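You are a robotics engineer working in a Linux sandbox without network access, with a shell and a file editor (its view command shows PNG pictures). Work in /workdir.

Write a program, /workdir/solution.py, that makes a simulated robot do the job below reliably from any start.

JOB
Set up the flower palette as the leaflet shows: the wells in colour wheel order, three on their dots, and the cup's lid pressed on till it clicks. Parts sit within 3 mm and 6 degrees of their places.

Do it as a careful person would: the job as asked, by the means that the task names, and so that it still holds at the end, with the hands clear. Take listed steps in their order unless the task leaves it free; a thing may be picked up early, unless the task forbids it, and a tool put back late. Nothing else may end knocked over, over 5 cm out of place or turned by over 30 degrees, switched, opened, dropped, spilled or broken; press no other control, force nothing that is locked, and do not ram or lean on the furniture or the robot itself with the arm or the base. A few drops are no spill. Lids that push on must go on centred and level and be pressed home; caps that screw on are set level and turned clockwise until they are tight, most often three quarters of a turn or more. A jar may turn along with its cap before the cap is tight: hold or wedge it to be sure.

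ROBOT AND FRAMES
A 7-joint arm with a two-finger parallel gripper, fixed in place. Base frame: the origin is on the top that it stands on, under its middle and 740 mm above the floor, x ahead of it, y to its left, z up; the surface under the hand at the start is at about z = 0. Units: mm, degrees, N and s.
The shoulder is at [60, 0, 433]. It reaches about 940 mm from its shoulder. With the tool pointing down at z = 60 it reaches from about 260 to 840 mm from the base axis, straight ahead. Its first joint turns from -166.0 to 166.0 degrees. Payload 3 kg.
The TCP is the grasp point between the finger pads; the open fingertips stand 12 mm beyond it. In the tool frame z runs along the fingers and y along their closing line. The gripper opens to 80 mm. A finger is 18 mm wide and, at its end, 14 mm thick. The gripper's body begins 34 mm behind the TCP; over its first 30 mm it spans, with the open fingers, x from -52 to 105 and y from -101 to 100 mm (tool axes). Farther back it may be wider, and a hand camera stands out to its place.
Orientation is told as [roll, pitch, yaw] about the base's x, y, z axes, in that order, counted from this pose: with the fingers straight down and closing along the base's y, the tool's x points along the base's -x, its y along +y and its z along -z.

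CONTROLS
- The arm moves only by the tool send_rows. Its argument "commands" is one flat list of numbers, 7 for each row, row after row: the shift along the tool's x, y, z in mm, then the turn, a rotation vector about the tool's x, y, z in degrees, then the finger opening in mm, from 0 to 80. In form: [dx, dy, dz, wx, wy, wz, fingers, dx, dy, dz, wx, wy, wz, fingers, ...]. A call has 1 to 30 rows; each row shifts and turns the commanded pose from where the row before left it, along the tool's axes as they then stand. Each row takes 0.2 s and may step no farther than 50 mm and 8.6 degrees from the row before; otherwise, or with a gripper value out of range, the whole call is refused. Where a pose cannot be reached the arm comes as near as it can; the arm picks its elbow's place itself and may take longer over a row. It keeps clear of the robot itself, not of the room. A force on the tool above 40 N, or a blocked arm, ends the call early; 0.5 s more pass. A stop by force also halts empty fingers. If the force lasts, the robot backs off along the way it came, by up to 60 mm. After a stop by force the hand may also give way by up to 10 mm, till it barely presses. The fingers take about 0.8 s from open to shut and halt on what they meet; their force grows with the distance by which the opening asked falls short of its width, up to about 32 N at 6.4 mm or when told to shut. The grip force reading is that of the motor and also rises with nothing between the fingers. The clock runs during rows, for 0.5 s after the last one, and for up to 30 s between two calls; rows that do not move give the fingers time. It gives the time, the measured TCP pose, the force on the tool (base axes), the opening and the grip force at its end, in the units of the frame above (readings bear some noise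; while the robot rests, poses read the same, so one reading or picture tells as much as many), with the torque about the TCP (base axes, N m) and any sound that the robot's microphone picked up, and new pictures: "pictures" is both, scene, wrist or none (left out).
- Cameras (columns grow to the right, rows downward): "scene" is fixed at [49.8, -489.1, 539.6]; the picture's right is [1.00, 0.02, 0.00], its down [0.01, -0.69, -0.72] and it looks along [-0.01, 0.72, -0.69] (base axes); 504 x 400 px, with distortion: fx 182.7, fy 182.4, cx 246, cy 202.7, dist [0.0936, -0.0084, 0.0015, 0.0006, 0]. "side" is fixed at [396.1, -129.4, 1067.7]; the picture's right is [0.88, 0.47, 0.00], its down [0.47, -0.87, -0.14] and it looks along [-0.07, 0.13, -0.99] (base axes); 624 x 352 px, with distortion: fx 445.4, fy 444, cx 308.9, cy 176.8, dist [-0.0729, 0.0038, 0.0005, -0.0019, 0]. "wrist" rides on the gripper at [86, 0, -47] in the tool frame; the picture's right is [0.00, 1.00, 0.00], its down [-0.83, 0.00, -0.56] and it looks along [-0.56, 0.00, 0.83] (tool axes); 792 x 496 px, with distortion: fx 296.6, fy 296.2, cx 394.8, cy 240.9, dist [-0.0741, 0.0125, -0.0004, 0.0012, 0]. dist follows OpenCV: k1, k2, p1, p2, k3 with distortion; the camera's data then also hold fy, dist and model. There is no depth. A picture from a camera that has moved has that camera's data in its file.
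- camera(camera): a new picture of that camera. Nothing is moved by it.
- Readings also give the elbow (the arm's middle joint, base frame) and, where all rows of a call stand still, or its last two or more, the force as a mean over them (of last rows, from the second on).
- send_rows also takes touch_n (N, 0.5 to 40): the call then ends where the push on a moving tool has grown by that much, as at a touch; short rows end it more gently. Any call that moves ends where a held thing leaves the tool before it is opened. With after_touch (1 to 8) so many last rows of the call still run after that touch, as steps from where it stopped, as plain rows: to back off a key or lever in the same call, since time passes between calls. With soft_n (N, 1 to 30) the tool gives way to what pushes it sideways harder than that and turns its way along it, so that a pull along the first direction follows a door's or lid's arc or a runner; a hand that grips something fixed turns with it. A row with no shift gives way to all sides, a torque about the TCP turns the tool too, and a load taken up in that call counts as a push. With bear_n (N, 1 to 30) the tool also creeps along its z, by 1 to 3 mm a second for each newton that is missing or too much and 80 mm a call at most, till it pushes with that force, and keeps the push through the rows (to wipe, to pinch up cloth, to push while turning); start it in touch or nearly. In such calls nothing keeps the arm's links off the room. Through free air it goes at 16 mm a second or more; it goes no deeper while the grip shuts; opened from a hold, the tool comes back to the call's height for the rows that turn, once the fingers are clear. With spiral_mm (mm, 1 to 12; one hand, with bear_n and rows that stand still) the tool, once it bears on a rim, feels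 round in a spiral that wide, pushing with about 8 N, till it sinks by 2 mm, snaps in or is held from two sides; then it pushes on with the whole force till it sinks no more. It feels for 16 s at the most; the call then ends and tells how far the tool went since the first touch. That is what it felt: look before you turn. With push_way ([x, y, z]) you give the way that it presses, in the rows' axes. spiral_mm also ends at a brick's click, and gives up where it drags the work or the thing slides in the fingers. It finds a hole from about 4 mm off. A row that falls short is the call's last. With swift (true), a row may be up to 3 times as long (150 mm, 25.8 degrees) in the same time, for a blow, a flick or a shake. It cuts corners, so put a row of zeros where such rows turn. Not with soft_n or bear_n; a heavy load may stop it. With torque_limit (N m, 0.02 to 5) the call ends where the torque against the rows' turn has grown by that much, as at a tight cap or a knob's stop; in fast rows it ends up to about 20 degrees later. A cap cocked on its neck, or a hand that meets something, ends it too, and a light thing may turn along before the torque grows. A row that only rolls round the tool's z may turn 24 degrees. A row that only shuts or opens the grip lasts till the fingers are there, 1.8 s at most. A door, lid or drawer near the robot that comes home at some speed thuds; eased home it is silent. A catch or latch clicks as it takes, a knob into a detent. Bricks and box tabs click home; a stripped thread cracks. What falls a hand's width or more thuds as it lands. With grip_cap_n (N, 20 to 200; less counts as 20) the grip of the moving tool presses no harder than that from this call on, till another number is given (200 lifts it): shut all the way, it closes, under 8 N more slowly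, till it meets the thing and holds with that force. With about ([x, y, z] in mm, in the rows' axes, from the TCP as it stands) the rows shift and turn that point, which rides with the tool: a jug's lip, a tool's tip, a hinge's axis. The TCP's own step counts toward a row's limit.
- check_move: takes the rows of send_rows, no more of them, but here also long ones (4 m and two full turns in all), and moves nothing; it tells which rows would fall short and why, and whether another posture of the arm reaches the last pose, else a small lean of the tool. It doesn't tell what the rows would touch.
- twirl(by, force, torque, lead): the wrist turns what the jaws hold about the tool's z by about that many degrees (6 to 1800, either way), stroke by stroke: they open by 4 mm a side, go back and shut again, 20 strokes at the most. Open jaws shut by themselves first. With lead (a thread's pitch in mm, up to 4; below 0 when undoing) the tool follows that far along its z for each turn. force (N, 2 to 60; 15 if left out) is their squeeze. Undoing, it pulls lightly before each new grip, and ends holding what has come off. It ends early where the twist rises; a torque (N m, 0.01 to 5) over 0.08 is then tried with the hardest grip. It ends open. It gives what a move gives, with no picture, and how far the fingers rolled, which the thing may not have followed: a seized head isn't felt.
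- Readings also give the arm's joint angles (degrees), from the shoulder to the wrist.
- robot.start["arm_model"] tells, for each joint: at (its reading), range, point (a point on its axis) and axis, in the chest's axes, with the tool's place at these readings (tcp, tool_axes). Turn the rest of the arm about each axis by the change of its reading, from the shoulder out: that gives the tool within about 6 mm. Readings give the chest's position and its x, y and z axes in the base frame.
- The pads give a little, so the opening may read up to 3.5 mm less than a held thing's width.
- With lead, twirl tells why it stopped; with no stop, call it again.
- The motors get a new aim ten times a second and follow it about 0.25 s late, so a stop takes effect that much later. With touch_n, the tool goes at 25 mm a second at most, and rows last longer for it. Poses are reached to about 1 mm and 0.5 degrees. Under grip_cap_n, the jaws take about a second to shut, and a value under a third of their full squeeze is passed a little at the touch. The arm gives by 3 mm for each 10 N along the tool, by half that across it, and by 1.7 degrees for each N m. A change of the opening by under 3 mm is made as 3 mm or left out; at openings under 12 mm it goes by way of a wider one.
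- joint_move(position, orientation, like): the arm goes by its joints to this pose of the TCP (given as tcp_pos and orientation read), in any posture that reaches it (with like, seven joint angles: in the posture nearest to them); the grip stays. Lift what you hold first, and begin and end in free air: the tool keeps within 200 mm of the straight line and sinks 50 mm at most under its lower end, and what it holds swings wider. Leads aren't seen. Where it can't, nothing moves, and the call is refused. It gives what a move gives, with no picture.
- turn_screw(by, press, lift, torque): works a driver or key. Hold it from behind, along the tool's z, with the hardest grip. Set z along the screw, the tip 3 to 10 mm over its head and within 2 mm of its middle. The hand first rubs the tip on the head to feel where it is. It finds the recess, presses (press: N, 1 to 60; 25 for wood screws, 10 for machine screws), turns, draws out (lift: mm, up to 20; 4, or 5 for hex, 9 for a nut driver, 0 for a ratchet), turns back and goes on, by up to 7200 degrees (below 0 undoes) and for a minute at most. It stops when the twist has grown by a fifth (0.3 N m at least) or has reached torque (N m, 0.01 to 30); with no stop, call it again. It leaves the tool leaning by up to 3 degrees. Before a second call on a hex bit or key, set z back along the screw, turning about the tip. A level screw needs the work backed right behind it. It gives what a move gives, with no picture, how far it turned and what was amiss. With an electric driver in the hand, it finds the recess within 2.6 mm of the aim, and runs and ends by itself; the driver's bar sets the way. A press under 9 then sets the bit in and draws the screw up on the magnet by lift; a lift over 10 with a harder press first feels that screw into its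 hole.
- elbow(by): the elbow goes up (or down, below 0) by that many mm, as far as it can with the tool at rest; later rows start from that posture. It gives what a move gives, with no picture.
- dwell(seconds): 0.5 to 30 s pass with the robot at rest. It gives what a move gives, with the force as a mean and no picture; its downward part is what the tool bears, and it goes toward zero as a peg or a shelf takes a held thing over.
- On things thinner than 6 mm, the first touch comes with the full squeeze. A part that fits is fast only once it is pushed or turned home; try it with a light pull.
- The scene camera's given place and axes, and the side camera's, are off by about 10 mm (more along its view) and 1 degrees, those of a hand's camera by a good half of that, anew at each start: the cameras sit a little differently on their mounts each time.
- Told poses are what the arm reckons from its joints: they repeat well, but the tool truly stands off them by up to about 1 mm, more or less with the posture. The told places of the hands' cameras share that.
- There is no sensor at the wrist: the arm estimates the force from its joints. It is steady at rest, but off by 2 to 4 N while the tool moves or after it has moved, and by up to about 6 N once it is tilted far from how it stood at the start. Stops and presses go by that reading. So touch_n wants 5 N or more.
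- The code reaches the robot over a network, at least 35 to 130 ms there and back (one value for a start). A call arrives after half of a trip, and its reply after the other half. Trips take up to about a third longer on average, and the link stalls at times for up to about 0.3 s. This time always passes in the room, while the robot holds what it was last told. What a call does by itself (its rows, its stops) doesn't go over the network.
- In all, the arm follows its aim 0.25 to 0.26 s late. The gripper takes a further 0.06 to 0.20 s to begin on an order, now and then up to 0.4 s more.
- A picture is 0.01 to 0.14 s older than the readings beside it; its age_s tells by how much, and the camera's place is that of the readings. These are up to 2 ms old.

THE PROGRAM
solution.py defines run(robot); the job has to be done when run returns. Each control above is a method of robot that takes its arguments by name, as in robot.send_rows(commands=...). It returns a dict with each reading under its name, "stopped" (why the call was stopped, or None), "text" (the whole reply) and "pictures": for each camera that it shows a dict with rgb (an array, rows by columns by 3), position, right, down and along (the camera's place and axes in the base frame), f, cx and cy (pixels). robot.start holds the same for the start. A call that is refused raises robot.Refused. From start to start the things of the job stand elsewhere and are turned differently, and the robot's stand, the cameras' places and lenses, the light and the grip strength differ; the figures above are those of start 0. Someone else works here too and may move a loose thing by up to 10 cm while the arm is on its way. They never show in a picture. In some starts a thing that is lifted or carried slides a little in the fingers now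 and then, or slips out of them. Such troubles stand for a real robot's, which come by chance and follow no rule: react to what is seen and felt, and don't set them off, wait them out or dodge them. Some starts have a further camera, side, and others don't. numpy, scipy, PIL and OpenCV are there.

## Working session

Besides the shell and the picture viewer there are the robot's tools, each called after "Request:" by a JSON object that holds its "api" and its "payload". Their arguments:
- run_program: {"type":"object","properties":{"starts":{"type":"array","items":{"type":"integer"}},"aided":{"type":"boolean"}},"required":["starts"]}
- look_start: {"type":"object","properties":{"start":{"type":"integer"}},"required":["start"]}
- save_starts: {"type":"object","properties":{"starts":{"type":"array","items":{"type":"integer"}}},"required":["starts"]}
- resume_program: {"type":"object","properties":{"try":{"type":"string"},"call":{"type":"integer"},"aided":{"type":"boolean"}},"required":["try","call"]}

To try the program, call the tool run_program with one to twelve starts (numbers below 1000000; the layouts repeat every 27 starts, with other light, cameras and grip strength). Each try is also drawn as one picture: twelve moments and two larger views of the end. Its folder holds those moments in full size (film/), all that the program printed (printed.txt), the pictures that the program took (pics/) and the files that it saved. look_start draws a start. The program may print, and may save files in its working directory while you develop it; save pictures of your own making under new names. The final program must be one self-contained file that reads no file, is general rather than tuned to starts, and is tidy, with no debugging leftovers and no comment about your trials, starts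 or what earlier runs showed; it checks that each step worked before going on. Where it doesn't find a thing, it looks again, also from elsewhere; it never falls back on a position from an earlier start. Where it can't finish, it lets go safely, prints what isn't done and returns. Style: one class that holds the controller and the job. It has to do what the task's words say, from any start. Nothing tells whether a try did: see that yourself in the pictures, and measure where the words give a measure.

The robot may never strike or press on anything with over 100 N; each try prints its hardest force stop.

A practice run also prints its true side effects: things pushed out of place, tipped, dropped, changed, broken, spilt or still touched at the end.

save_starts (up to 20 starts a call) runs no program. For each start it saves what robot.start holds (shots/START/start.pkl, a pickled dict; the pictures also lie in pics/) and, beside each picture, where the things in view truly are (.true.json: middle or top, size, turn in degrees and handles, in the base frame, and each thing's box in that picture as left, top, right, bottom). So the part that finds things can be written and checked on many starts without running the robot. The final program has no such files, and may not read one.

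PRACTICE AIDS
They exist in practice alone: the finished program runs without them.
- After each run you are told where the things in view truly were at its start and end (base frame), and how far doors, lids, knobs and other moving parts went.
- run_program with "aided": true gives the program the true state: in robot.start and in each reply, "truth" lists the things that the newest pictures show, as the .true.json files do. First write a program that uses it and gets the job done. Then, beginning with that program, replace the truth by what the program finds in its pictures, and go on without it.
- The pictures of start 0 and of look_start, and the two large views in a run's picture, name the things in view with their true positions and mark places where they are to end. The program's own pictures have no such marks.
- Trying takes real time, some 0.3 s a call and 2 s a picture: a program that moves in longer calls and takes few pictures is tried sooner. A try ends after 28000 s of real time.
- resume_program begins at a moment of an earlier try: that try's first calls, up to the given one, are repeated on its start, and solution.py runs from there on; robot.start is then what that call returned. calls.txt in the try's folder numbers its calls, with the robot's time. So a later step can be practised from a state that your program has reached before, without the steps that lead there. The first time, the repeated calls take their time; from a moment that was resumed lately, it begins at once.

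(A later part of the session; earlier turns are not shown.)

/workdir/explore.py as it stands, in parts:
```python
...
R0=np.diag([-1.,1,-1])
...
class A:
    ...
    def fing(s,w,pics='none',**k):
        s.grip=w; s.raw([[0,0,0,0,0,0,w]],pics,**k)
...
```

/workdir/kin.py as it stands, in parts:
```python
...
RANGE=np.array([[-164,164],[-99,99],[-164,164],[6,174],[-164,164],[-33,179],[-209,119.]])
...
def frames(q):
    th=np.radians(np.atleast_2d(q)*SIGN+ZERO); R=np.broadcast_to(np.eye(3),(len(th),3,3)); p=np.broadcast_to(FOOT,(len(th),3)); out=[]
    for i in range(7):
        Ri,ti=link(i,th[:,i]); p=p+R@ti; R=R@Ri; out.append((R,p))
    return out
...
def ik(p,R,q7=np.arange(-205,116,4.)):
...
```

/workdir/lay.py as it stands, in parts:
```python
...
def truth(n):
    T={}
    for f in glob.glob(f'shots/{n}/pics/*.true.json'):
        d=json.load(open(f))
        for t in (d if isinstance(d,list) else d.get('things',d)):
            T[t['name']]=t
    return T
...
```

```bash
cd /workdir; cat > col.py <<'E'
from kin import *
def box_sdf(P,c,h):
    d=np.abs(P-c)-h; return np.linalg.norm(np.maximum(d,0),axis=-1)+np.minimum(d.max(-1),0)
def edges(c,h,step=9):
    out=[]
    for a in range(3):
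        t=np.linspace(-1,1,int(2*h[a]/step)+2)
        for s in ((1,1),(1,-1),(-1,1),(-1,-1)):
            e=np.zeros((len(t),3)); e[:,a]=t; e[:,(a+1)%3]=s[0]; e[:,(a+2)%3]=s[1]; out.append(e)
    return np.concatenate(out)*h+c
ry=lambda a:Rot.from_euler('y',a,degrees=True).as_matrix()
BOXES=[((0,0,-76),(20,102,40),0),((-36,0,-68),(16,16,19),0),((96.75,0,-72),(12.5,15,12.7),-32),((57,0,-92),(36,12,6),-18)]
PTS=np.concatenate([edges(0,np.array(h,float))@ry(a).T+c for c,h,a in BOXES]+[np.c_[np.zeros(21),np.linspace(-100,100,21),np.full(21,-36)]])
def fingers(w):
    P=np.concatenate([edges(np.array([0,w/2+7,-4]),np.array([9,7,16.])),edges(np.array([0,w/2+15.5,-28]),np.array([10,15.5,8.]))])
    return np.concatenate([P,P*[1,-1,1]])
PC=np.array([-23,43,85.]); PH=np.array([170,173,15.])
CORN=PC+PH*np.array([[1,1,1],[1,1,-1],[1,-1,1],[1,-1,-1]])
def plate_gap(p,R,w):
    g=box_sdf(np.concatenate([PTS,fingers(w)])@R.T+p,PC,PH).min()
    c=(CORN-p)@R
    return min(g,*[box_sdf((c-b)@ry(a),0,np.array(h)).min() for b,h,a in BOXES])
SPH={0:[(0,-80,0,60),(0,-30,0,60),(0,0,-120,60),(0,0,-170,60),(0,-20,-60,60)],
 1:[(0,0,30,60),(0,0,80,60),(0,-120,0,60),(0,-170,0,60),(0,-60,20,60)],
 2:[(0,0,-100,60),(0,0,-60,50),(80,60,0,55),(80,20,0,55)],
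 3:[(-80,95,0,60),(0,0,20,55),(0,0,60,55),(-80,60,0,55)],
 4:[(0,55,0,60),(0,75,0,60),(0,0,-220,60),(0,50,-180,50),(0,80,-140,33),(0,85,-110,33),(0,90,-80,33),(0,95,-50,33)],
 5:[(0,0,0,50),(80,-10,0,50),(80,35,0,52)],
 6:[(0,0,70,50),(20,40,80,25),(40,20,80,25),(40,60,85,20),(60,40,85,20)]}
BASE=np.array([(60,0,150,78),(0,0,150,80),(60,0,200,65),(-40,0,150,70.)])
def spheres(Q):
    F=frames(Q); return {i:(F[i][1][:,None]+np.einsum('nij,kj->nki',F[i][0],np.array(s,float)[:,:3]),np.array(s,float)[:,3]) for i,s in SPH.items()}
def self_gap(Q,p,R):
    S=spheres(Q); cat=lambda I:(np.concatenate([S[i][0] for i in I],1),np.concatenate([S[i][1] for i in I]))
    a,ra=cat((0,1)); a=np.concatenate([a,np.broadcast_to(BASE[:,:3],(len(Q),4,3))],1); ra=np.r_[ra,BASE[:,3]]
    b,rb=cat((4,5,6))
    g=(np.linalg.norm(a[:,:,None]-b[:,None],axis=-1)-ra[:,None]-rb).min((1,2))
    g=np.minimum(g,(box_sdf(b,PC,PH)-rb).min(1)); g=np.minimum(g,(b[...,2]-rb).min(1)-50)
    f,rf=S[4][0][:,2:],S[4][1][2:]
    c=(np.concatenate([a,f],1)-p)@R; rc=np.r_[ra,rf]
    for bb,h,an in BOXES: g=np.minimum(g,(box_sdf((c-bb)@ry(an),0,np.array(h))-rc).min(1))
    return g
def tool(yaw,lean):
    # yaw: heading of the tool's x (camera side); lean>0 raises the camera
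    return Rot.from_euler('z',yaw,degrees=True).as_matrix()@ry(-lean)@np.diag([1.,-1,-1])
def well_grasp(c,head,z0,flip,lean,off=8.5):
    R=tool(head+(0 if flip>0 else 180),lean); l=np.radians(lean); d=np.array([np.cos(np.radians(head)),np.sin(np.radians(head)),0])
    p=np.r_[c,z0+6.5+12*np.cos(l)+9*abs(np.sin(l))]+d*(off-flip*7*np.sin(l))
    return p,R
def cyl_gap(p,R,obs):
    P=PTS@R.T+p; o=np.array(obs,float)
    dr=np.linalg.norm(P[:,None,:2]-o[:,:2],axis=-1)-o[:,2]; dz=P[:,2:]-o[:,3]
    return min(np.maximum(dr,dz).min(),P[:,2].min())
E
cat > t7.py <<'E'
from col import *; from lay import truth
import sys
def seat_opts(c,head,k,full=False):
    h=head-30*k; d=np.array([np.cos(np.radians(h)),np.sin(np.radians(h))]); out=[]
    obs=[(*c,26,40),(*c,125,34)]
    for flip in (1,-1):
        for lean in range(-25,41,5):
            p,R=well_grasp(c+94*d,h,14,flip,lean)
            g=plate_gap(p,R,37)
            if cyl_gap(p,R,obs)<3: continue
            if g<11: out.append((g-11,flip,lean)); continue
            Q=ik(p,R); Q=Q[np.all((Q>RANGE[:,0]+2)&(Q<RANGE[:,1]-2),1)]
            s=self_gap(Q,p,R).max() if len(Q) else -99
            out.append((min(g,s)-11,flip,lean))
    return out
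if __name__=='__main__':
  for n in range(27):
    T=truth(n); b=T['palette base']; c=np.array(b['centre'][:2]); head=b['yaw']+90; u=np.array([np.cos(np.radians(head)),np.sin(np.radians(head))])
    s=''
    for sh in (0,30):
        s+=' | '
        for k in range(3,10):
            o=seat_opts(c+sh*u,head,k); ok=[x for x in o if x[0]>0]
            if ok: g,f,l=min(ok,key=lambda x:abs(x[2])); s+='%5s'%('%+d'%l+'cb'[f<0] if l else '.')
            else: s+='%5s'%('X%d'%max(o)[0])
    print('%2d'%n,c,s)
E
time python3 t7.py
```

```text
 0 [354. -47.]  |     .    .    .    .    .    .    . |     .    .    .    .    .    .    .
 1 [280. 320.]  |     .    .    .  +5c    .    .    . |     .    .    .    .    .    .    .
 2 [ 302. -131.]  |  +30c  +5c -10b +30c    .    .    . |     .    .    .    .    .    .    .
 3 [354. -42.]  |     .    .    .    .    .    .    . |     .    .    .    .    .    .    .
 4 [280. 120.]  |     . X-13 X-10 +15c X-10 X-13    . |     .    . -10b  -5b -10b    .    .
 5 [363. -42.]  |     .    .    .    .    .    .    . |     .    .    .    .    .    .    .
 6 [388. -14.]  |     .    .    .    .    .    .    . |     .    .    .    .    .    .    .
 7 [304. 119.]  |     .    . +20c -10b +15c +20c    . |     .    .    .    .    .    .    .
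 8 [295.  25.]  |     . +35c +30c -20b +35c +30c    . |     .    .    .    .    .    .    .
 9 [ 336. -106.]  |     .    .    .    .    .    .    . |     .    .    .    .    .    .    .
10 [291. 159.]  |     .  X-2 +35c +15c   X0  X-1    . |     .    .    .    .    .    .    .
11 [ 297. -126.]  |  +30b +15c +15c +30c    .    .    . |     .    .    .    .    .    .    .
12 [361. -60.]  |     .    .    .    .    .    .    . |     .    .    .    .    .    .    .
13 [404. -11.]  |     .    .    .    .    .    .    . |     .    .    .    .    .    .    .
14 [302. 119.]  |     . +25c -15b +15c +25c  +5c    . |     .    .    .    .    .    .    .
15 [ 292. -114.]  |   X-4 +20c -20b  X-4    .    .    . |     .    .    . +10c    .    .    .
16 [365. -67.]  |     .    .    .    .    .    .    . |     .    .    .    .    .    .    .
17 [ 280. -126.]  |   X-3 +35c +25c X-10  X-2    .    . |     .  +5c -10b +15c    .    .    .
18 [290. 122.]  |     .   X0  X-3 +15c +35c  X-5    . |     .    .    .    .    .    .    .
19 [ 220. -194.]  |     . X-10 X-16  X-7 X-17 X-11    . |     .    . +30c +15c +35c    .    .
20 [389.  -7.]  |     .    .    .    .    .    .    . |     .    .    .    .    .    .    .
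21 [291. 320.]  |     .    .    .    .    .    .    . |     .    .    .    .    .    .    .
22 [322. -78.]  |     .    .    .    .    .    .    . |     .    .    .    .    .    .    .
23 [308.  23.]  |     .    . +15c  -5b -10b  +5c    . |     .    .    .    .    .    .    .
24 [ 297. -121.]  |  +35c +15c -15b +35c    .    .    . |     .    .    .    .    .    .    .
25 [293. 317.]  |     .    .    .    .    .    .    . |     .    .    .    .    .    .    .
26 [ 283. -113.]  |  X-13 +30c +30c X-13 +30c    .    . |     .    . -10b +25c    .    .    .
real	0m18.440s
user	0m18.040s
sys	0m0.580s
```

```bash
cd /workdir; cat > t8.py <<'E'
from col import *; from lay import truth
RAD={'round mixing dish':52,'dipper cup':22,'dipper lid':23}
for n in range(27):
    T=truth(n); T.update({k:v for k,v in truth(n+27).items() if k not in T} if n+27<40 else {})
    s=''
    for name,t in T.items():
        if not name.endswith('well'): continue
        obs=[(*u['centre'][:2],RAD.get(k,25),u['foot_top_z'][1]) for k,u in T.items() if k!=name and (k.endswith('well') or k.startswith('dipper'))]
        out=[]
        for lean in sorted(range(-25,41,5),key=abs):
            for flip in (1,-1):
                p,R=well_grasp(np.array(t['centre'][:2]),t['yaw']+90,t['foot_top_z'][0],flip,lean)
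                g=plate_gap(p,R,50)
                if cyl_gap(p,R,obs)<3: continue
                if g<11: out.append((g-11,flip,lean)); continue
                Q=ik(p,R); Q=Q[np.all((Q>RANGE[:,0]+2)&(Q<RANGE[:,1]-2),1)]
                sg=self_gap(Q,p,R).max() if len(Q) else -99
                out.append((min(g,sg)-11,flip,lean))
            if out and max(out)[0]>0: break
        g,f,l=max(out)
        if g<0 or l: s+=' %s%s:%s'%(name[:4],tuple(int(x) for x in t['centre'][:2])+(int(t['yaw']),),'%+d'%l+'cb'[f<0] if g>0 else 'X%d'%g)
    lf=T.get('palette leaflet'); b=T['palette base']
    if lf:
        h=np.radians(lf['yaw']+90); d=np.array(lf['centre'][:2])-b['centre'][:2]; s+='  LF %.0f %.0f yaw %d %s'%(d@[np.cos(h),np.sin(h)],d@[-np.sin(h),np.cos(h)],lf['yaw']-b['yaw'],lf['size'])
    print(n,len([k for k in T if k.endswith('well')]),s)
E
python3 t8.py
```

```text
0 12  ambe(63, -219, -133):-10c teal(113, -164, -137):+30b
1 12 
2 12  teal(67, -187, -143):+35b
3 12  teal(150, -158, -142):+25b
4 12  teal(181, -106, -101):-25c
5 12  ambe(98, -198, -140):-5c teal(155, -151, -144):+25b
6 12  ambe(117, -167, -133):-25c viol(67, -222, -123):-25c teal(167, -113, -137):+30b
7 12 
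8 12  gree(94, 238, 27):X-9
9 12 
10 12  ambe(191, -123, -91):-15c teal(193, -49, -95):-10c
11 12 
12 12  ambe(52, -223, -128):-10c teal(98, -164, -132):X-2
13 12  ambe(131, -152, -146):+25b viol(70, -193, -136):X-9 teal(193, -111, -150):-20c
14 12  teal(177, -154, -80):-15c
15 12 
16 12  ambe(66, -205, -130):+40b teal(114, -148, -134):X0
17 12 
18 12  ambe(176, -208, -81):-15c teal(165, -135, -85):+25b
19 12 
20 12  ambe(141, -162, -135):+25b viol(88, -214, -125):X-1 teal(193, -110, -139):-10c
21 12  ambe(181, 2, -89):-20c viol(183, -72, -79):-20c teal(179, 76, -93):-25c
22 12  teal(74, -193, -136):+35b
23 12  teal(161, -186, -94):-10c
24 12  teal(77, -203, -138):-20c
25 12 
26 12  teal(33, -205, -136):+30b
```

```bash
cd /workdir; cat > mk.sh <<'E'
#!/bin/sh
# dev: glue helper modules + an experiment into solution.py
sed '/^if __name__/,$d' kin.py > solution.py; sed '/^from kin/d' col.py >> solution.py; cat explore.py "$1" >> solution.py
E
chmod +x mk.sh; cat > e1.py <<'E'
def eul(R): return [float(x) for x in Rot.from_matrix(R@R0).as_euler('xyz',degrees=True)]
def best(p,R,q0):
    Q=ik(p,R); Q=Q[np.all((Q>RANGE[:,0]+4)&(Q<RANGE[:,1]-4),1)]
    if not len(Q): return None
    g=self_gap(Q,p,R); c=np.abs(Q[:,2])+.5*np.abs(Q[:,4])+8*np.maximum(0,40-g)+.1*np.abs(Q-q0).sum(1)
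    i=c.argmin(); return Q[i] if g[i]>10 else None
def run(robot):
    a=A(robot); a.grip=37; a.fing(37)
    def jm(p,R):
        q=best(p,R,np.array(a.last['joint angles']))
        if q is None: print('no ik'); return False
        t=a.last['t']; dq=np.abs(q-a.last['joint angles']).max()
        try: a.last=robot.joint_move(position=[float(x) for x in p],orientation=eul(R),like=[float(x) for x in q])
        except robot.Refused as e: print('refused',e); return False
        print('JM dq %.0f dt %.1f'%(dq,a.last['t']-t),'q',q.round().astype(int).tolist(),'err',(a.last['joint angles']-q).round().astype(int).tolist(),(a.last['tcp_pos']-p).round(1).tolist(),a.last['stopped'] or '')
        return True
    jm(np.array([380,0,200.]),tool(180,0)); print(a.last['text'])
    for y in (120,0):
      for yaw,lean in ((180,0),(180,15),(180,35),(150,35),(150,20),(0,0),(0,-20),(30,-15)):
        R=tool(yaw,lean)
        jm(np.array([330,y,150.]),R)
        # start 60 mm before the model's limit
        x=330.
        while plate_gap(np.array([x,y,56.]),R,37)>11 and x>100: x-=1
        p=np.array([x+30,y,56.])
        if jm(p,R):
            r=robot.check_move(commands=[float(v) for v in np.r_[R.T@[-2,0,0],0,0,0,37]]*25)
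            print('  ',y,yaw,lean,'model limit row 15 x=',x,'|',r['text'][:260].replace('\n',' '))
            jm(np.array([330,y,150.]),R)
E
./mk.sh e1.py
```

```text
(no output)
```

Request:
{"api": "run_program", "payload": {"starts": [1], "aided": true}}

```text
start 1: the program ran to its end; ended at 105 s after 60 calls; force stops 0; side effects: none; picture: runs/008_start1/film.png
truly, at the start (base frame, mm): palette base middle [280.0, 320.0, 10.0], turned -90.0 degrees; yellow well middle [304.0, 612.0, 14.0], turned -102.0 degrees; amber well middle [215.0, 14.0, 14.0], turned -91.0 degrees; orange well middle [104.0, 630.0, 10.0], turned -133.0 degrees; red well middle [390.0, 537.0, 14.0], turned -91.0 degrees; rose well middle [304.0, 686.0, 14.0], turned -79.0 degrees; plum well middle [390.0, 685.0, 14.0], turned -92.0 degrees; violet well middle [214.0, -60.0, 14.0], turned -81.0 degrees; ultramarine well middle [218.0, 686.0, 14.0], turned -93.0 degrees; sky blue well middle [304.0, 538.0, 14.0], turned -81.0 degrees; teal well middle [216.0, 88.0, 14.0], turned -95.0 degrees; green well middle [124.0, 562.0, 10.0], turned -93.0 degrees; lime well middle [390.0, 611.0, 14.0], turned -95.0 degrees; round mixing dish middle [347.0, 65.0, 17.0], turned 89.0 degrees; dipper cup middle [305.0, -53.0, 27.0], turned 89.0 degrees; dipper lid middle [388.0, -54.0, 17.0], turned 89.0 degrees
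truly, at the end (base frame, mm): palette base middle [280.0, 320.0, 10.0], turned -90.0 degrees; yellow well middle [304.0, 612.0, 14.0], turned -102.0 degrees; amber well middle [215.0, 14.0, 14.0], turned -91.0 degrees; orange well middle [104.0, 630.0, 10.0], turned -133.0 degrees; red well middle [390.0, 537.0, 14.0], turned -91.0 degrees; rose well middle [304.0, 686.0, 14.0], turned -79.0 degrees; plum well middle [390.0, 685.0, 14.0], turned -92.0 degrees; violet well middle [214.0, -60.0, 14.0], turned -81.0 degrees; ultramarine well middle [218.0, 686.0, 14.0], turned -93.0 degrees; sky blue well middle [304.0, 538.0, 14.0], turned -81.0 degrees; teal well middle [216.0, 88.0, 14.0], turned -95.0 degrees; green well middle [124.0, 562.0, 10.0], turned -93.0 degrees; lime well middle [390.0, 611.0, 14.0], turned -95.0 degrees; round mixing dish middle [342.0, 35.0, 17.0], turned 90.0 degrees; dipper cup middle [306.0, -54.0, 27.0], turned 89.0 degrees; dipper lid middle [388.0, -54.0, 17.0], turned 89.0 degrees
 -177] err [-1, 0, 0, 0, -1, 0, 1] [-0.5, 0.0, -0.1] 
   120 30 -15 model limit row 15 x= 217.0 | every row is in reach
JM dq 27 dt 1.4 q [17, 7, 6, 164, -6, 25, -181] err [3, 0, -2, 0, 1, 0, -1] [-0.1, 0.1, 0.7] 
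JM dq 129 dt 3.8 q [76, 14, -55, 169, 75, 11, -53] err [-4, -1, 3, 0, -1, -1, 0] [-0.1, 0.2, 0.2] 
JM dq 61 dt 2.2 q [36, 34, -15, 156, 135, 12, -113] err [3, 0, -2, 1, -2, 1, 3] [-0.5, -0.2, -0.4] 
   0 180 0 model limit row 15 x= 250.0 | every row is in reach
JM dq 59 dt 2.2 q [76, 14, -55, 169, 75, 11, -53] err [-4, -1, 4, 0, -1, -2, 0] [0.2, -0.2, -0.5] 
JM dq 73 dt 2.6 q [7, 4, -6, 168, 1, 23, -1] err [2, 0, -2, 0, 0, 0, 0] [-0.4, -0.4, 0.2] 
no ik
JM dq 26 dt 1.4 q [5, 12, -4, 154, 1, 48, -1] err [0, 0, 0, 0, 0, 0, 0] [0.0, 0.5, 0.2] 
no ik
JM dq 17 dt 1.2 q [-6, 11, 0, 156, 19, 47, 7] err [0, 0, 0, 0, 0, 0, 0] [-0.3, 0.5, -0.1] 
JM dq 27 dt 1.4 q [-26, 30, 13, 165, 11, 19, 7] err [0, 0, 0, 0, 0, 0, -1] [-0.5, 0.1, -0.4] 
   0 150 35 model limit row 15 x= 205.0 | every row is in reach
JM dq 27 dt 1.5 q [-6, 11, 0, 156, 19, 47, 7] err [0, 0, 0, 0, 0, 0, 0] [0.2, -0.3, 0.2] 
JM dq 19 dt 1.2 q [-14, 5, 12, 166, 17, 28, 11] err [1, 0, -1, 0, 0, 0, 0] [-0.1, -0.3, -0.2] 
JM dq 29 dt 1.5 q [-21, 31, 20, 170, 37, -2, -9] err [0, 0, 0, 0, -2, 0, 1] [-0.3, 0.1, 0.0] 
   0 150 20 model limit row 15 x= 214.0 | every row is in reach
JM dq 29 dt 1.5 q [-14, 5, 12, 166, 17, 28, 11] err [1, 0, -1, 0, 0, 0, 0] [-0.4, 0.5, 0.2] 
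JM dq 140 dt 4.0 q [-12, 19, 18, 148, 158, -15, 27] err [-1, 0, 1, 0, -1, 0, 1] [-0.3, 0.6, 0.2] 
JM dq 33 dt 1.7 q [20, 33, -7, 157, 159, 11, 35] err [2, 0, -1, 0, -1, 1, 2] [-0.1, -0.1, -0.2] 
   0 0 0 model limit row 15 x= 208.0 | every row is in reach
JM dq 34 dt 1.7 q [-12, 19, 18, 148, 158, -15, 27] err [0, 0, 0, 0, -1, 0, 1] [0.4, 0.2, -0.4] 
JM dq 209 dt 5.7 q [6, 6, -6, 165, 1, 30, -181] err [-5, 0, 5, 0, -1, 0, 1] [0.1, -0.2, 0.0] 
JM dq 100 dt 3.2 q [3, 38, -21, 162, -100, -7, -97] err [0, 0, 0, 0, 0, 0, 0] [-0.4, 0.3, -0.1] 
   0 0 -20 model limit row 15 x= 164.0 | every row is in reach
JM dq 101 dt 3.1 q [6, 6, -6, 165, 1, 30, -181] err [-2, 0, 1, 0, 0, 0, 0] [-0.7, 0.0, -0.3] 
JM dq 24 dt 1.3 q [-9, 4, 8, 168, -22, 22, -189] err [1, 0, -1, 0, 0, 0, -1] [0.3, -0.3, 0.3] 
JM dq 75 dt 2.5 q [-7, 31, -7, 161, -97, 7, -125] err [0, 0, 0, 0, 0, 0, 0] [-0.2, 0.4, 0.0] 
   0 30 -15 model limit row 15 x= 217.0 | every row is in reach
JM dq 74 dt 2.6 q [-9, 4, 8, 168, -22, 22, -189] err [-2, 0, 2, 0, -1, 0, 1] [-0.5, 0.2, 0.2]
```

```bash
cd /workdir; cut -c1-330 runs/008_start1/printed.txt | head -52; head -5 runs/008_start1/calls.txt
```

```text
RAW [0, 0, 0, 0, 0, 0, 37] t 1.1 [22.3, 424.7, 239.8] [0.1, 0.1, 0.1] F [0.0, 0.0, 0.0] w 36.7 0.1 q [93, 1, 2, 152, 0, 28, 95] ['mean force: [-0.01, 0.01, 0.03]']
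JM dq 84 dt 2.8 q [35, -7, -40, 170, -16, 16, 11] err [-1, 0, 2, 0, 1, 0, -1] [-0.4, -0.4, 0.3] 
t: 3.9
tcp_pos: [379.6, -0.4, 200.3]
orientation: [0.2, -0.2, 0.1]
wrist_force: [-0.6, 1.6, 0.2]
wrist_torque: [-0.04, -0.04, 0.0]
grip_width: 36.7
grasp_force: 0.1
joint angles: [33.4, -6.9, -38.1, 170.2, -15.0, 15.7, 9.9]
elbow: [109.9, -28.0, 755.2]
chest position: [0.1, 0.1, 433.1]
chest axes: [[1.0, -0.0001, 0.0], [0.0001, 1.0, 0.0], [0.0, 0.0, 1.0]]
JM dq 61 dt 2.1 q [61, 8, -24, 169, 46, 5, -9] err [-3, 0, 2, 0, -3, 0, 2] [-0.5, -0.1, 0.0] 
JM dq 37 dt 1.8 q [25, 35, 5, 170, 6, -25, 23] err [0, 0, 0, 0, 1, 0, -1] [0.1, 0.0, -0.4] 
   120 180 0 model limit row 15 x= 250.0 | every row is in reach
JM dq 39 dt 1.7 q [61, 8, -24, 169, 46, 5, -9] err [-2, 0, 2, 0, -2, 0, 1] [-0.3, 0.1, 0.2] 
JM dq 44 dt 2.0 q [16, 6, 7, 164, 13, 24, 11] err [0, 0, 0, 0, 0, 0, 0] [0.5, -0.4, -0.3] 
JM dq 91 dt 2.9 q [47, 31, 6, 161, 104, 9, -53] err [0, 0, 0, 0, 0, 0, 0] [0.0, 0.2, -0.2] 
   120 180 15 model limit row 15 x= 168.0 | every row is in reach
JM dq 91 dt 3.0 q [16, 6, 7, 164, 13, 24, 11] err [2, 0, -2, 0, 1, 0, -1] [-0.1, -0.1, 0.3] 
JM dq 25 dt 1.3 q [17, 14, 2, 151, 14, 49, 7] err [-2, 0, 2, 0, 0, 0, 0] [-0.5, -0.4, 0.4] 
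JM dq 33 dt 1.6 q [0, 33, 21, 166, 2, 16, 19] err [0, 0, 0, 0, 1, 0, 0] [-0.1, 0.0, 0.2] 
   120 180 35 model limit row 15 x= 161.0 | every row is in reach
JM dq 33 dt 1.5 q [17, 14, 2, 151, 14, 49, 7] err [0, 0, 0, 0, 0, 0, 0] [-0.4, 0.0, -0.6] 
JM dq 18 dt 1.2 q [3, 12, 11, 155, 32, 44, 15] err [0, 0, 0, 0, 0, 0, 0] [-0.4, -0.5, -0.4] 
JM dq 35 dt 1.6 q [24, 30, 2, 159, 67, 30, -13] err [-1, 0, 1, 0, -1, 0, 0] [-0.4, -0.1, -0.1] 
   120 150 35 model limit row 15 x= 205.0 | every row is in reach
JM dq 29 dt 1.5 q [24, 12, -9, 155, 37, 46, 11] err [0, 0, 0, 0, 0, 0, 0] [-0.1, 0.4, 0.4] 
JM dq 19 dt 1.2 q [13, 7, 8, 163, 34, 27, 19] err [0, 0, 0, 0, 0, 0, 0] [-0.1, -0.1, -0.1] 
JM dq 36 dt 1.6 q [-10, 35, 23, 170, -2, -7, 43] err [0, 0, 1, 0, 3, 0, -2] [-0.1, -0.3, -0.3] 
   120 150 20 model limit row 15 x= 214.0 | every row is in reach
JM dq 33 dt 1.7 q [13, 7, 8, 163, 34, 27, 19] err [0, 0, 0, 0, 0, 0, 0] [-0.1, -0.4, 0.2] 
JM dq 208 dt 5.6 q [61, 8, -24, 169, 46, 5, -189] err [-8, -1, 7, 1, -6, -1, 5] [0.2, -0.2, -0.3] 
JM dq 263 dt 6.9 q [54, 33, -6, 153, 150, 7, 79] err [0, 0, 0, 0, 1, 0, -1] [0.1, 0.0, -0.1] 
   120 0 0 model limit row 15 x= 208.0 | every row is in reach
JM dq 267 dt 7.0 q [61, 8, -24, 169, 46, 5, -189] err [-7, -1, 5, 1, -6, -1, 5] [0.0, -0.3, -0.4] 
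JM dq 27 dt 1.6 q [30, 8, -7, 161, 17, 31, -173] err [-2, 0, 2, 0, -1, 0, 0] [0.4, 0.0, -0.1] 
JM dq 36 dt 1.7 q [10, 34, 28, 170, 46, -5, -189] err [0, 0, 0, 0, 1, 0, -1] [-0.2, -0.1, -0.2] 
   120 0 -20 model limit row 15 x= 164.0 | every row is in reach
JM dq 36 dt 1.7 q [10, 8, 12, 161, 11, 30, -169] err [-1, 0, 1, 0, 0, 0, 0] [0.1, -0.2, 0.1] 
JM dq 17 dt 1.1 q [17, 7, 6, 164, -6, 25, -181] err [-1, 0, 1, 0, -1, 0, 1] [-0.2, 0.1, -0.1] 
JM dq 27 dt 1.4 q [31, 29, 1, 168, -1, -2, -177] err [-1, 0, 0, 0, -1, 0, 1] [-0.5, 0.0, -0.1] 
   120 30 -15 model limit row 15 x= 217.0 | every row is in reach
JM dq 27 dt 1.4 q [17, 7, 6, 164, -6, 25, -181] err [3, 0, -2, 0, 1, 0, -1] [-0.1, 0.1, 0.7] 
JM dq 129 dt 3.8 q [76, 14, -55, 169, 75, 11, -53] err [-4, -1, 3, 0, -1, -1, 0] [-0.1, 0.2, 0.2] 
JM dq 61 dt 2.2 q [36, 34, -15, 156, 135, 12, -113] err [3, 0, -2, 1, -2, 1, 3] [-0.5, -0.2, -0.4] 
   0 180 0 model limit row 15 x= 250.0 | every row is in reach
JM dq 59 dt 2.2 q [76, 14, -55, 169, 75, 11, -53] err [-4, -1, 4, 0, -1, -2, 0] [0.2, -0.2, -0.5] 
JM dq 73 dt 2.6 q [7, 4, -6, 168, 1, 23, -1] err [2, 0, -2, 0, 0, 0, 0] [-0.4, -0.4, 0.2] 
no ik
JM dq 26 dt 1.4 q [5, 12, -4, 154, 1, 48, -1] err [0, 0, 0, 0, 0, 0, 0] [0.0, 0.5, 0.2] 
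1 1.1 s send_rows
2 3.9 s joint_move
3 6.0 s joint_move
4 7.8 s joint_move
5 7.8 s check_move
```

View /workdir/runs/008_start1/film.png

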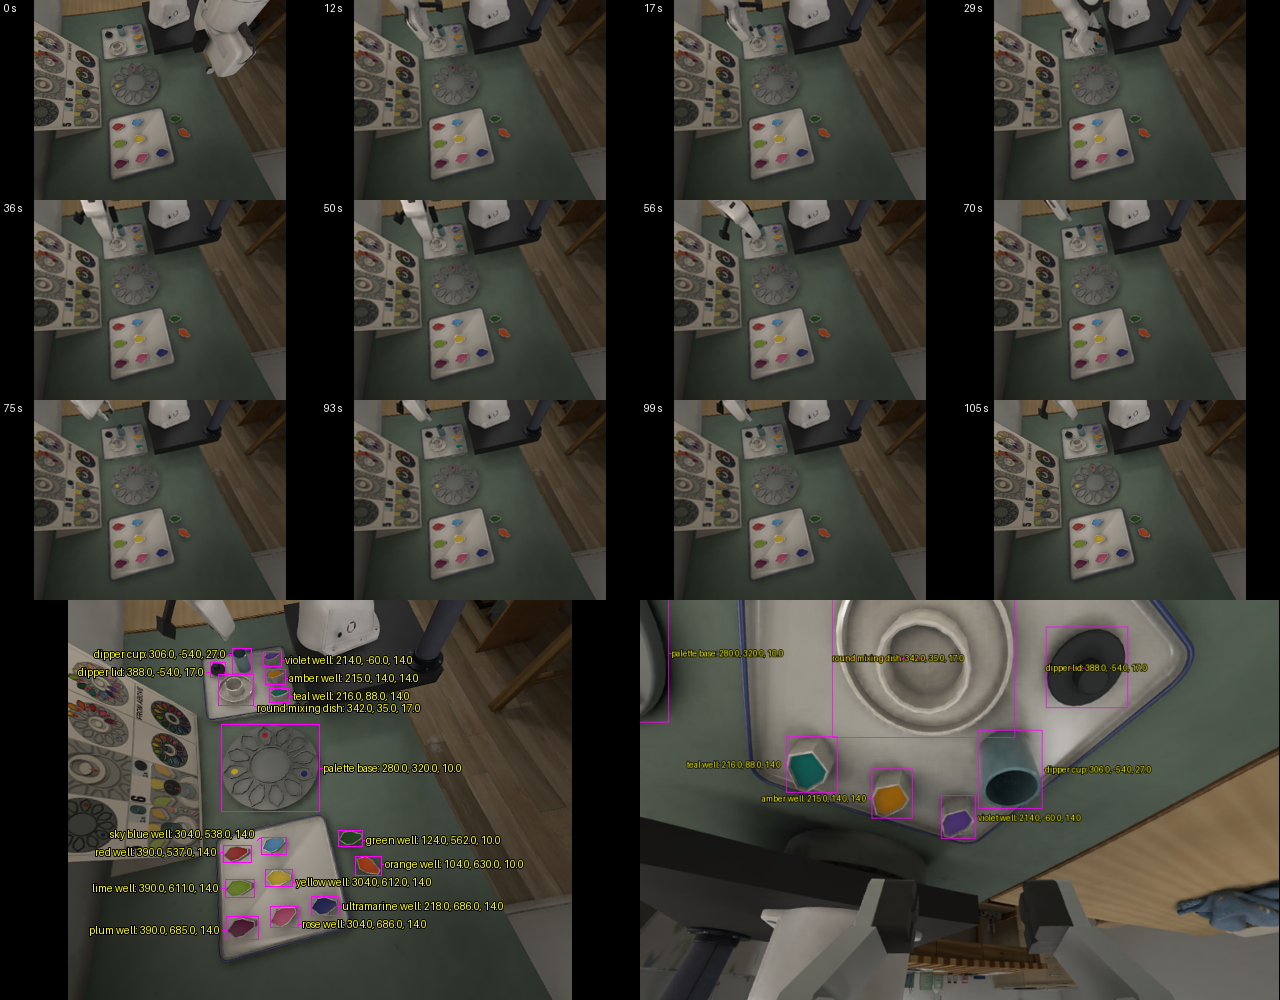

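```bash
cd /workdir
cat > e1.py <<'E'
import re
def eul(R): return [float(x) for x in Rot.from_matrix(R@R0).as_euler('xyz',degrees=True)]
def best(p,R,q0):
    Q=ik(p,R); Q=Q[np.all((Q>RANGE[:,0]+4)&(Q<RANGE[:,1]-4),1)]
    if not len(Q): return None
    g=self_gap(Q,p,R); c=np.abs(Q[:,2])+.5*np.abs(Q[:,4])+8*np.maximum(0,40-g)+.1*np.abs(Q-q0).sum(1)
    i=c.argmin(); return Q[i] if g[i]>10 else None
def run(robot):
    a=A(robot); a.grip=37; a.fing(37)
    def jm(p,R,q0):
        Q=ik(p,R); Q=Q[self_gap(Q,p,R)>15]; q=Q[np.abs(Q-q0).sum(1).argmin()]
        try: a.last=robot.joint_move(position=[float(x) for x in p],orientation=eul(R),like=[float(x) for x in q])
        except robot.Refused as e: print('refused',e); return False
        return True
    jm(np.array([380,0,200.]),tool(180,0),a.last['joint angles']); k=0
    for o,n in (((147,130),0),((147,0),0),((90,-130),-90),((147,-130),-45)):
      u=np.array([np.cos(np.radians(n)),np.sin(np.radians(n)),0])
      for yaw,lean in ((180,0),(180,15),(180,35),(150,35),(130,25),(90,0),(0,0),(0,-20),(30,-15)):
        R=tool(yaw+n,lean); s=200.; P=lambda s:np.r_[o,33]+s*u
        while plate_gap(P(s),R,37)>10 and s>-30: s-=1
        for e in range(0,100,4):
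            q=best(P(s+e),R,np.zeros(7))
            if q is not None: break
        h=P(s+e+50)+[0,0,75]
        if jm(h,R,q):
            r=robot.check_move(commands=[float(v) for v in np.r_[R.T@(P(s+20)-h),0,0,0,37,np.tile(np.r_[R.T@(-2*u),0,0,0,37],29)]])
            m=re.search(r'rows? (\d+)',r['text'])
            if k<2: print(r['text'][:500]); k+=1
            if m:
                x=s+20-2*(int(m[1])-1); Q=ik(P(x),R)
                print(o,yaw,lean,'model s',s,'e',e,'stop s',x,'gap %.0f'%plate_gap(P(x),R,37),'self %.0f'%(self_gap(Q,P(x),R).max() if len(Q) else -99),r['text'][:130].replace('\n',' '))
            else: print(o,yaw,lean,'model s',s,'e',e,r['text'][:80])
E
./mk.sh e1.py
```

```text
(no output)
```

Request:
{"api": "run_program", "payload": {"starts": [1], "aided": true}}

```text
start 1: the program ran to its end; ended at 112 s after 74 calls; force stops 0; side effects: none; picture: runs/009_start1/film.png
truly, at the start (base frame, mm): palette base middle [280.0, 320.0, 10.0], turned -90.0 degrees; yellow well middle [304.0, 612.0, 14.0], turned -102.0 degrees; amber well middle [215.0, 14.0, 14.0], turned -91.0 degrees; orange well middle [104.0, 630.0, 10.0], turned -133.0 degrees; red well middle [390.0, 537.0, 14.0], turned -91.0 degrees; rose well middle [304.0, 686.0, 14.0], turned -79.0 degrees; plum well middle [390.0, 685.0, 14.0], turned -92.0 degrees; violet well middle [214.0, -60.0, 14.0], turned -81.0 degrees; ultramarine well middle [218.0, 686.0, 14.0], turned -93.0 degrees; sky blue well middle [304.0, 538.0, 14.0], turned -81.0 degrees; teal well middle [216.0, 88.0, 14.0], turned -95.0 degrees; green well middle [124.0, 562.0, 10.0], turned -93.0 degrees; lime well middle [390.0, 611.0, 14.0], turned -95.0 degrees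; round mixing dish middle [347.0, 65.0, 17.0], turned 89.0 degrees; dipper cup middle [305.0, -53.0, 27.0], turned 89.0 degrees; dipper lid middle [388.0, -54.0, 17.0], turned 89.0 degrees
truly, at the end (base frame, mm): palette base middle [280.0, 320.0, 10.0], turned -90.0 degrees; yellow well middle [304.0, 612.0, 14.0], turned -102.0 degrees; amber well middle [215.0, 14.0, 14.0], turned -91.0 degrees; orange well middle [104.0, 630.0, 10.0], turned -133.0 degrees; red well middle [390.0, 537.0, 14.0], turned -91.0 degrees; rose well middle [304.0, 686.0, 14.0], turned -79.0 degrees; plum well middle [390.0, 685.0, 14.0], turned -92.0 degrees; violet well middle [214.0, -60.0, 14.0], turned -81.0 degrees; ultramarine well middle [218.0, 686.0, 14.0], turned -93.0 degrees; sky blue well middle [304.0, 538.0, 14.0], turned -81.0 degrees; teal well middle [216.0, 88.0, 14.0], turned -95.0 degrees; green well middle [124.0, 562.0, 10.0], turned -93.0 degrees; lime well middle [390.0, 611.0, 14.0], turned -95.0 degrees; round mixing dish middle [347.0, 65.0, 17.0], turned 89.0 degrees; dipper cup middle [305.0, -53.0, 27.0], turned 89.0 degrees; dipper lid middle [388.0, -54.0, 17.0], turned 89.0 degrees
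30) 90 0 model s 112.0 e 0 stop s 98.0 gap -4 self 41 would fall short: row 18, 19, 20, 21, 22, 23, 24, 25, 26, 27, 28, 29, 30 (row 18: the arm would meet the robot's body; short by 4.
(90, -130) 0 0 model s 62.0 e 0 stop s 50.0 gap -2 self 36 would fall short: row 17, 18, 19, 20, 21, 22, 23, 24, 25, 26, 27, 28, 29, 30 (row 17: the arm would meet the robot's body; short b
(90, -130) 0 -20 model s 42.0 e 0 stop s 32.0 gap -0 self 50 would fall short: row 16, 17, 18, 19, 20, 21, 22, 23, 24, 25, 26, 27, 28, 29, 30 (row 16: the arm would meet the robot's body; sho
(90, -130) 30 -15 model s 55.0 e 0 stop s 39.0 gap -3 self 39 would fall short: row 19, 20, 21, 22, 23, 24, 25, 26, 27, 28, 29, 30 (row 19: the arm would meet the robot's body; short by 4.0 mm
(147, -130) 180 0 model s 120.0 e 0 stop s 104.0 gap -4 self 70 would fall short: row 19, 20, 21, 22, 23, 24, 25, 26, 27, 28, 29, 30 (row 19: the arm would meet the robot's body; short by 5.0 mm
(147, -130) 180 15 model s 19.0 e 4 stop s 13.0 gap 4 self 1 would fall short: row 14, 15, 16, 17, 18, 19, 20, 21, 22, 23, 24, 25, 26, 27, 28, 29, 30 (row 14: the arm would meet the robot's b
(147, -130) 180 35 model s 4.0 e 0 stop s -12.0 gap -2 self 14 would fall short: row 19, 20, 21, 22, 23, 24, 25, 26, 27, 28, 29, 30 (row 19: the arm would meet the robot's body; short by 4.0 mm
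(147, -130) 150 35 model s 6.0 e 0 stop s -12.0 gap -3 self 14 would fall short: row 20, 21, 22, 23, 24, 25, 26, 27, 28, 29, 30 (row 20: the arm would meet the robot's body; short by 4.0 mm and
(147, -130) 130 25 model s 30.0 e 0 stop s 10.0 gap -4 self 29 would fall short: row 21, 22, 23, 24, 25, 26, 27, 28, 29, 30 (row 21: the arm would meet the robot's body; short by 3.0 mm and 0.0
(147, -130) 90 0 model s 112.0 e 0 stop s 96.0 gap -6 self 42 would fall short: row 19, 20, 21, 22, 23, 24, 25, 26, 27, 28, 29, 30 (row 19: the arm would meet the robot's body; short by 5.0 mm
(147, -130) 0 0 model s 62.0 e 0 stop s 48.0 gap -4 self 35 would fall short: row 18, 19, 20, 21, 22, 23, 24, 25, 26, 27, 28, 29, 30 (row 18: the arm would meet the robot's body; short by 4.
(147, -130) 0 -20 model s 42.0 e 0 stop s 30.0 gap -1 self 49 would fall short: row 17, 18, 19, 20, 21, 22, 23, 24, 25, 26, 27, 28, 29, 30 (row 17: the arm would meet the robot's body; short b
(147, -130) 30 -15 model s 49.0 e 0 stop s 33.0 gap -2 self 43 would fall short: row 19, 20, 21, 22, 23, 24, 25, 26, 27, 28, 29, 30 (row 19: the arm would meet the robot's body; short by 5.0 mm
```

```bash
cd /workdir; sed -E 's/would fall short: row [0-9, ]+//' runs/009_start1/printed.txt | cut -c1-330 | head -30
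```

```text
RAW [0, 0, 0, 0, 0, 0, 37] t 1.2 [22.3, 424.7, 239.8] [0.1, 0.1, 0.1] F [0.0, 0.0, 0.0] w 36.7 0.1 q [93, 1, 2, 152, 0, 28, 95] ['mean force: [-0.01, 0.01, 0.03]']
(row 18: the arm would meet the robot's body; short by 5.0 mm and 0.0 degrees; no clear posture reaches the last pose from here; it does with the tool turned by [0.0, 15.0, 0.0] degrees about the base axes)
(147, 130) 180 0 model s 119.0 e 0 stop s 105.0 gap -0 self 67 (row 18: the arm would meet the robot's body; short by 5.
(row 19: the arm would meet the robot's body; short by 4.0 mm and 0.0 degrees; no clear posture reaches the last pose from here)
(147, 130) 180 15 model s 20.0 e 0 stop s 4.0 gap -4 self 24 (row 19: the arm would meet the robot's body; short by 4.0 mm
(147, 130) 180 35 model s 5.0 e 0 stop s -11.0 gap -4 self 31 (row 19: the arm would meet the robot's body; short by 4.0 mm
(147, 130) 150 35 model s 57.0 e 0 stop s 37.0 gap -6 self 31 (row 21: the arm would meet the robot's body; short by 3.0 mm and 0.0
(147, 130) 130 25 model s 90.0 e 0 stop s 70.0 gap -8 self 28 (row 21: the arm would meet the robot's body; short by 4.0 mm and 0.0
(147, 130) 90 0 model s 112.0 e 0 stop s 98.0 gap -4 self 41 (row 18: the arm would meet the robot's body; short by 4.
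(147, 130) 0 0 model s 62.0 e 0 stop s 50.0 gap -2 self 36 (row 17: the arm would meet the robot's body; short b
(147, 130) 0 -20 model s 42.0 e 0 stop s 32.0 gap -0 self 50 (row 16: the arm would meet the robot's body; sho
(147, 130) 30 -15 model s 69.0 e 0 stop s 51.0 gap -3 self 43 (row 20: the arm would meet the robot's body; short by 4.0 mm and
(147, 0) 180 0 model s 119.0 e 0 stop s 107.0 gap 2 self 12 (row 17: the arm would meet the robot's body; short b
(147, 0) 180 15 model s 20.0 e 72 stop s 40.0 gap 12 self -39 
(147, 0) 180 35 model s 5.0 e 48 stop s 25.0 gap 29 self -16 
(147, 0) 150 35 model s 57.0 e 0 stop s 59.0 gap 12 self 18 (row 10: the arm would me
(147, 0) 130 25 model s 90.0 e 0 stop s 70.0 gap -8 self 31 (row 21: the arm would meet the robot's body; short by 4.0 mm and 0.0
(147, 0) 90 0 model s 112.0 e 0 stop s 100.0 gap -2 self 7 (row 17: the arm would meet the robot's body; short b
(147, 0) 0 0 model s 62.0 e 0 stop s 56.0 gap 4 self 16 (row 14: the arm would meet the robot's b
(147, 0) 0 -20 model s 42.0 e 0 stop s 32.0 gap -0 self 22 (row 16: the arm would meet the robot's body; sho
(147, 0) 30 -15 model s 69.0 e 0 stop s 51.0 gap -7 self 30 (row 20: the arm would meet the robot's body; short by 4.0 mm and
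(90, -130) 180 0 model s 119.0 e 0 stop s 107.0 gap 2 self 52 (row 17: the arm would meet the robot's body; short b
(90, -130) 180 15 model s 20.0 e 28 stop s 34.0 gap 12 self -2 (row 4:
(90, -130) 180 35 model s 5.0 e 4 stop s 3.0 gap 7 self 6 (row 12: the arm would meet the r
(90, -130) 150 35 model s 57.0 e 0 stop s 37.0 gap -6 self 45 (row 21: the arm would meet the robot's body; short by 3.0 mm and 0.0
(90, -130) 130 25 model s 90.0 e 0 stop s 70.0 gap -8 self 44 (row 21: the arm would meet the robot's body; short by 4.0 mm and 0.0
(90, -130) 90 0 model s 112.0 e 0 stop s 98.0 gap -4 self 41 (row 18: the arm would meet the robot's body; short by 4.
(90, -130) 0 0 model s 62.0 e 0 stop s 50.0 gap -2 self 36 (row 17: the arm would meet the robot's body; short b
(90, -130) 0 -20 model s 42.0 e 0 stop s 32.0 gap -0 self 50 (row 16: the arm would meet the robot's body; sho
(90, -130) 30 -15 model s 55.0 e 0 stop s 39.0 gap -3 self 39 (row 19: the arm would meet the robot's body; short by 4.0 mm
```

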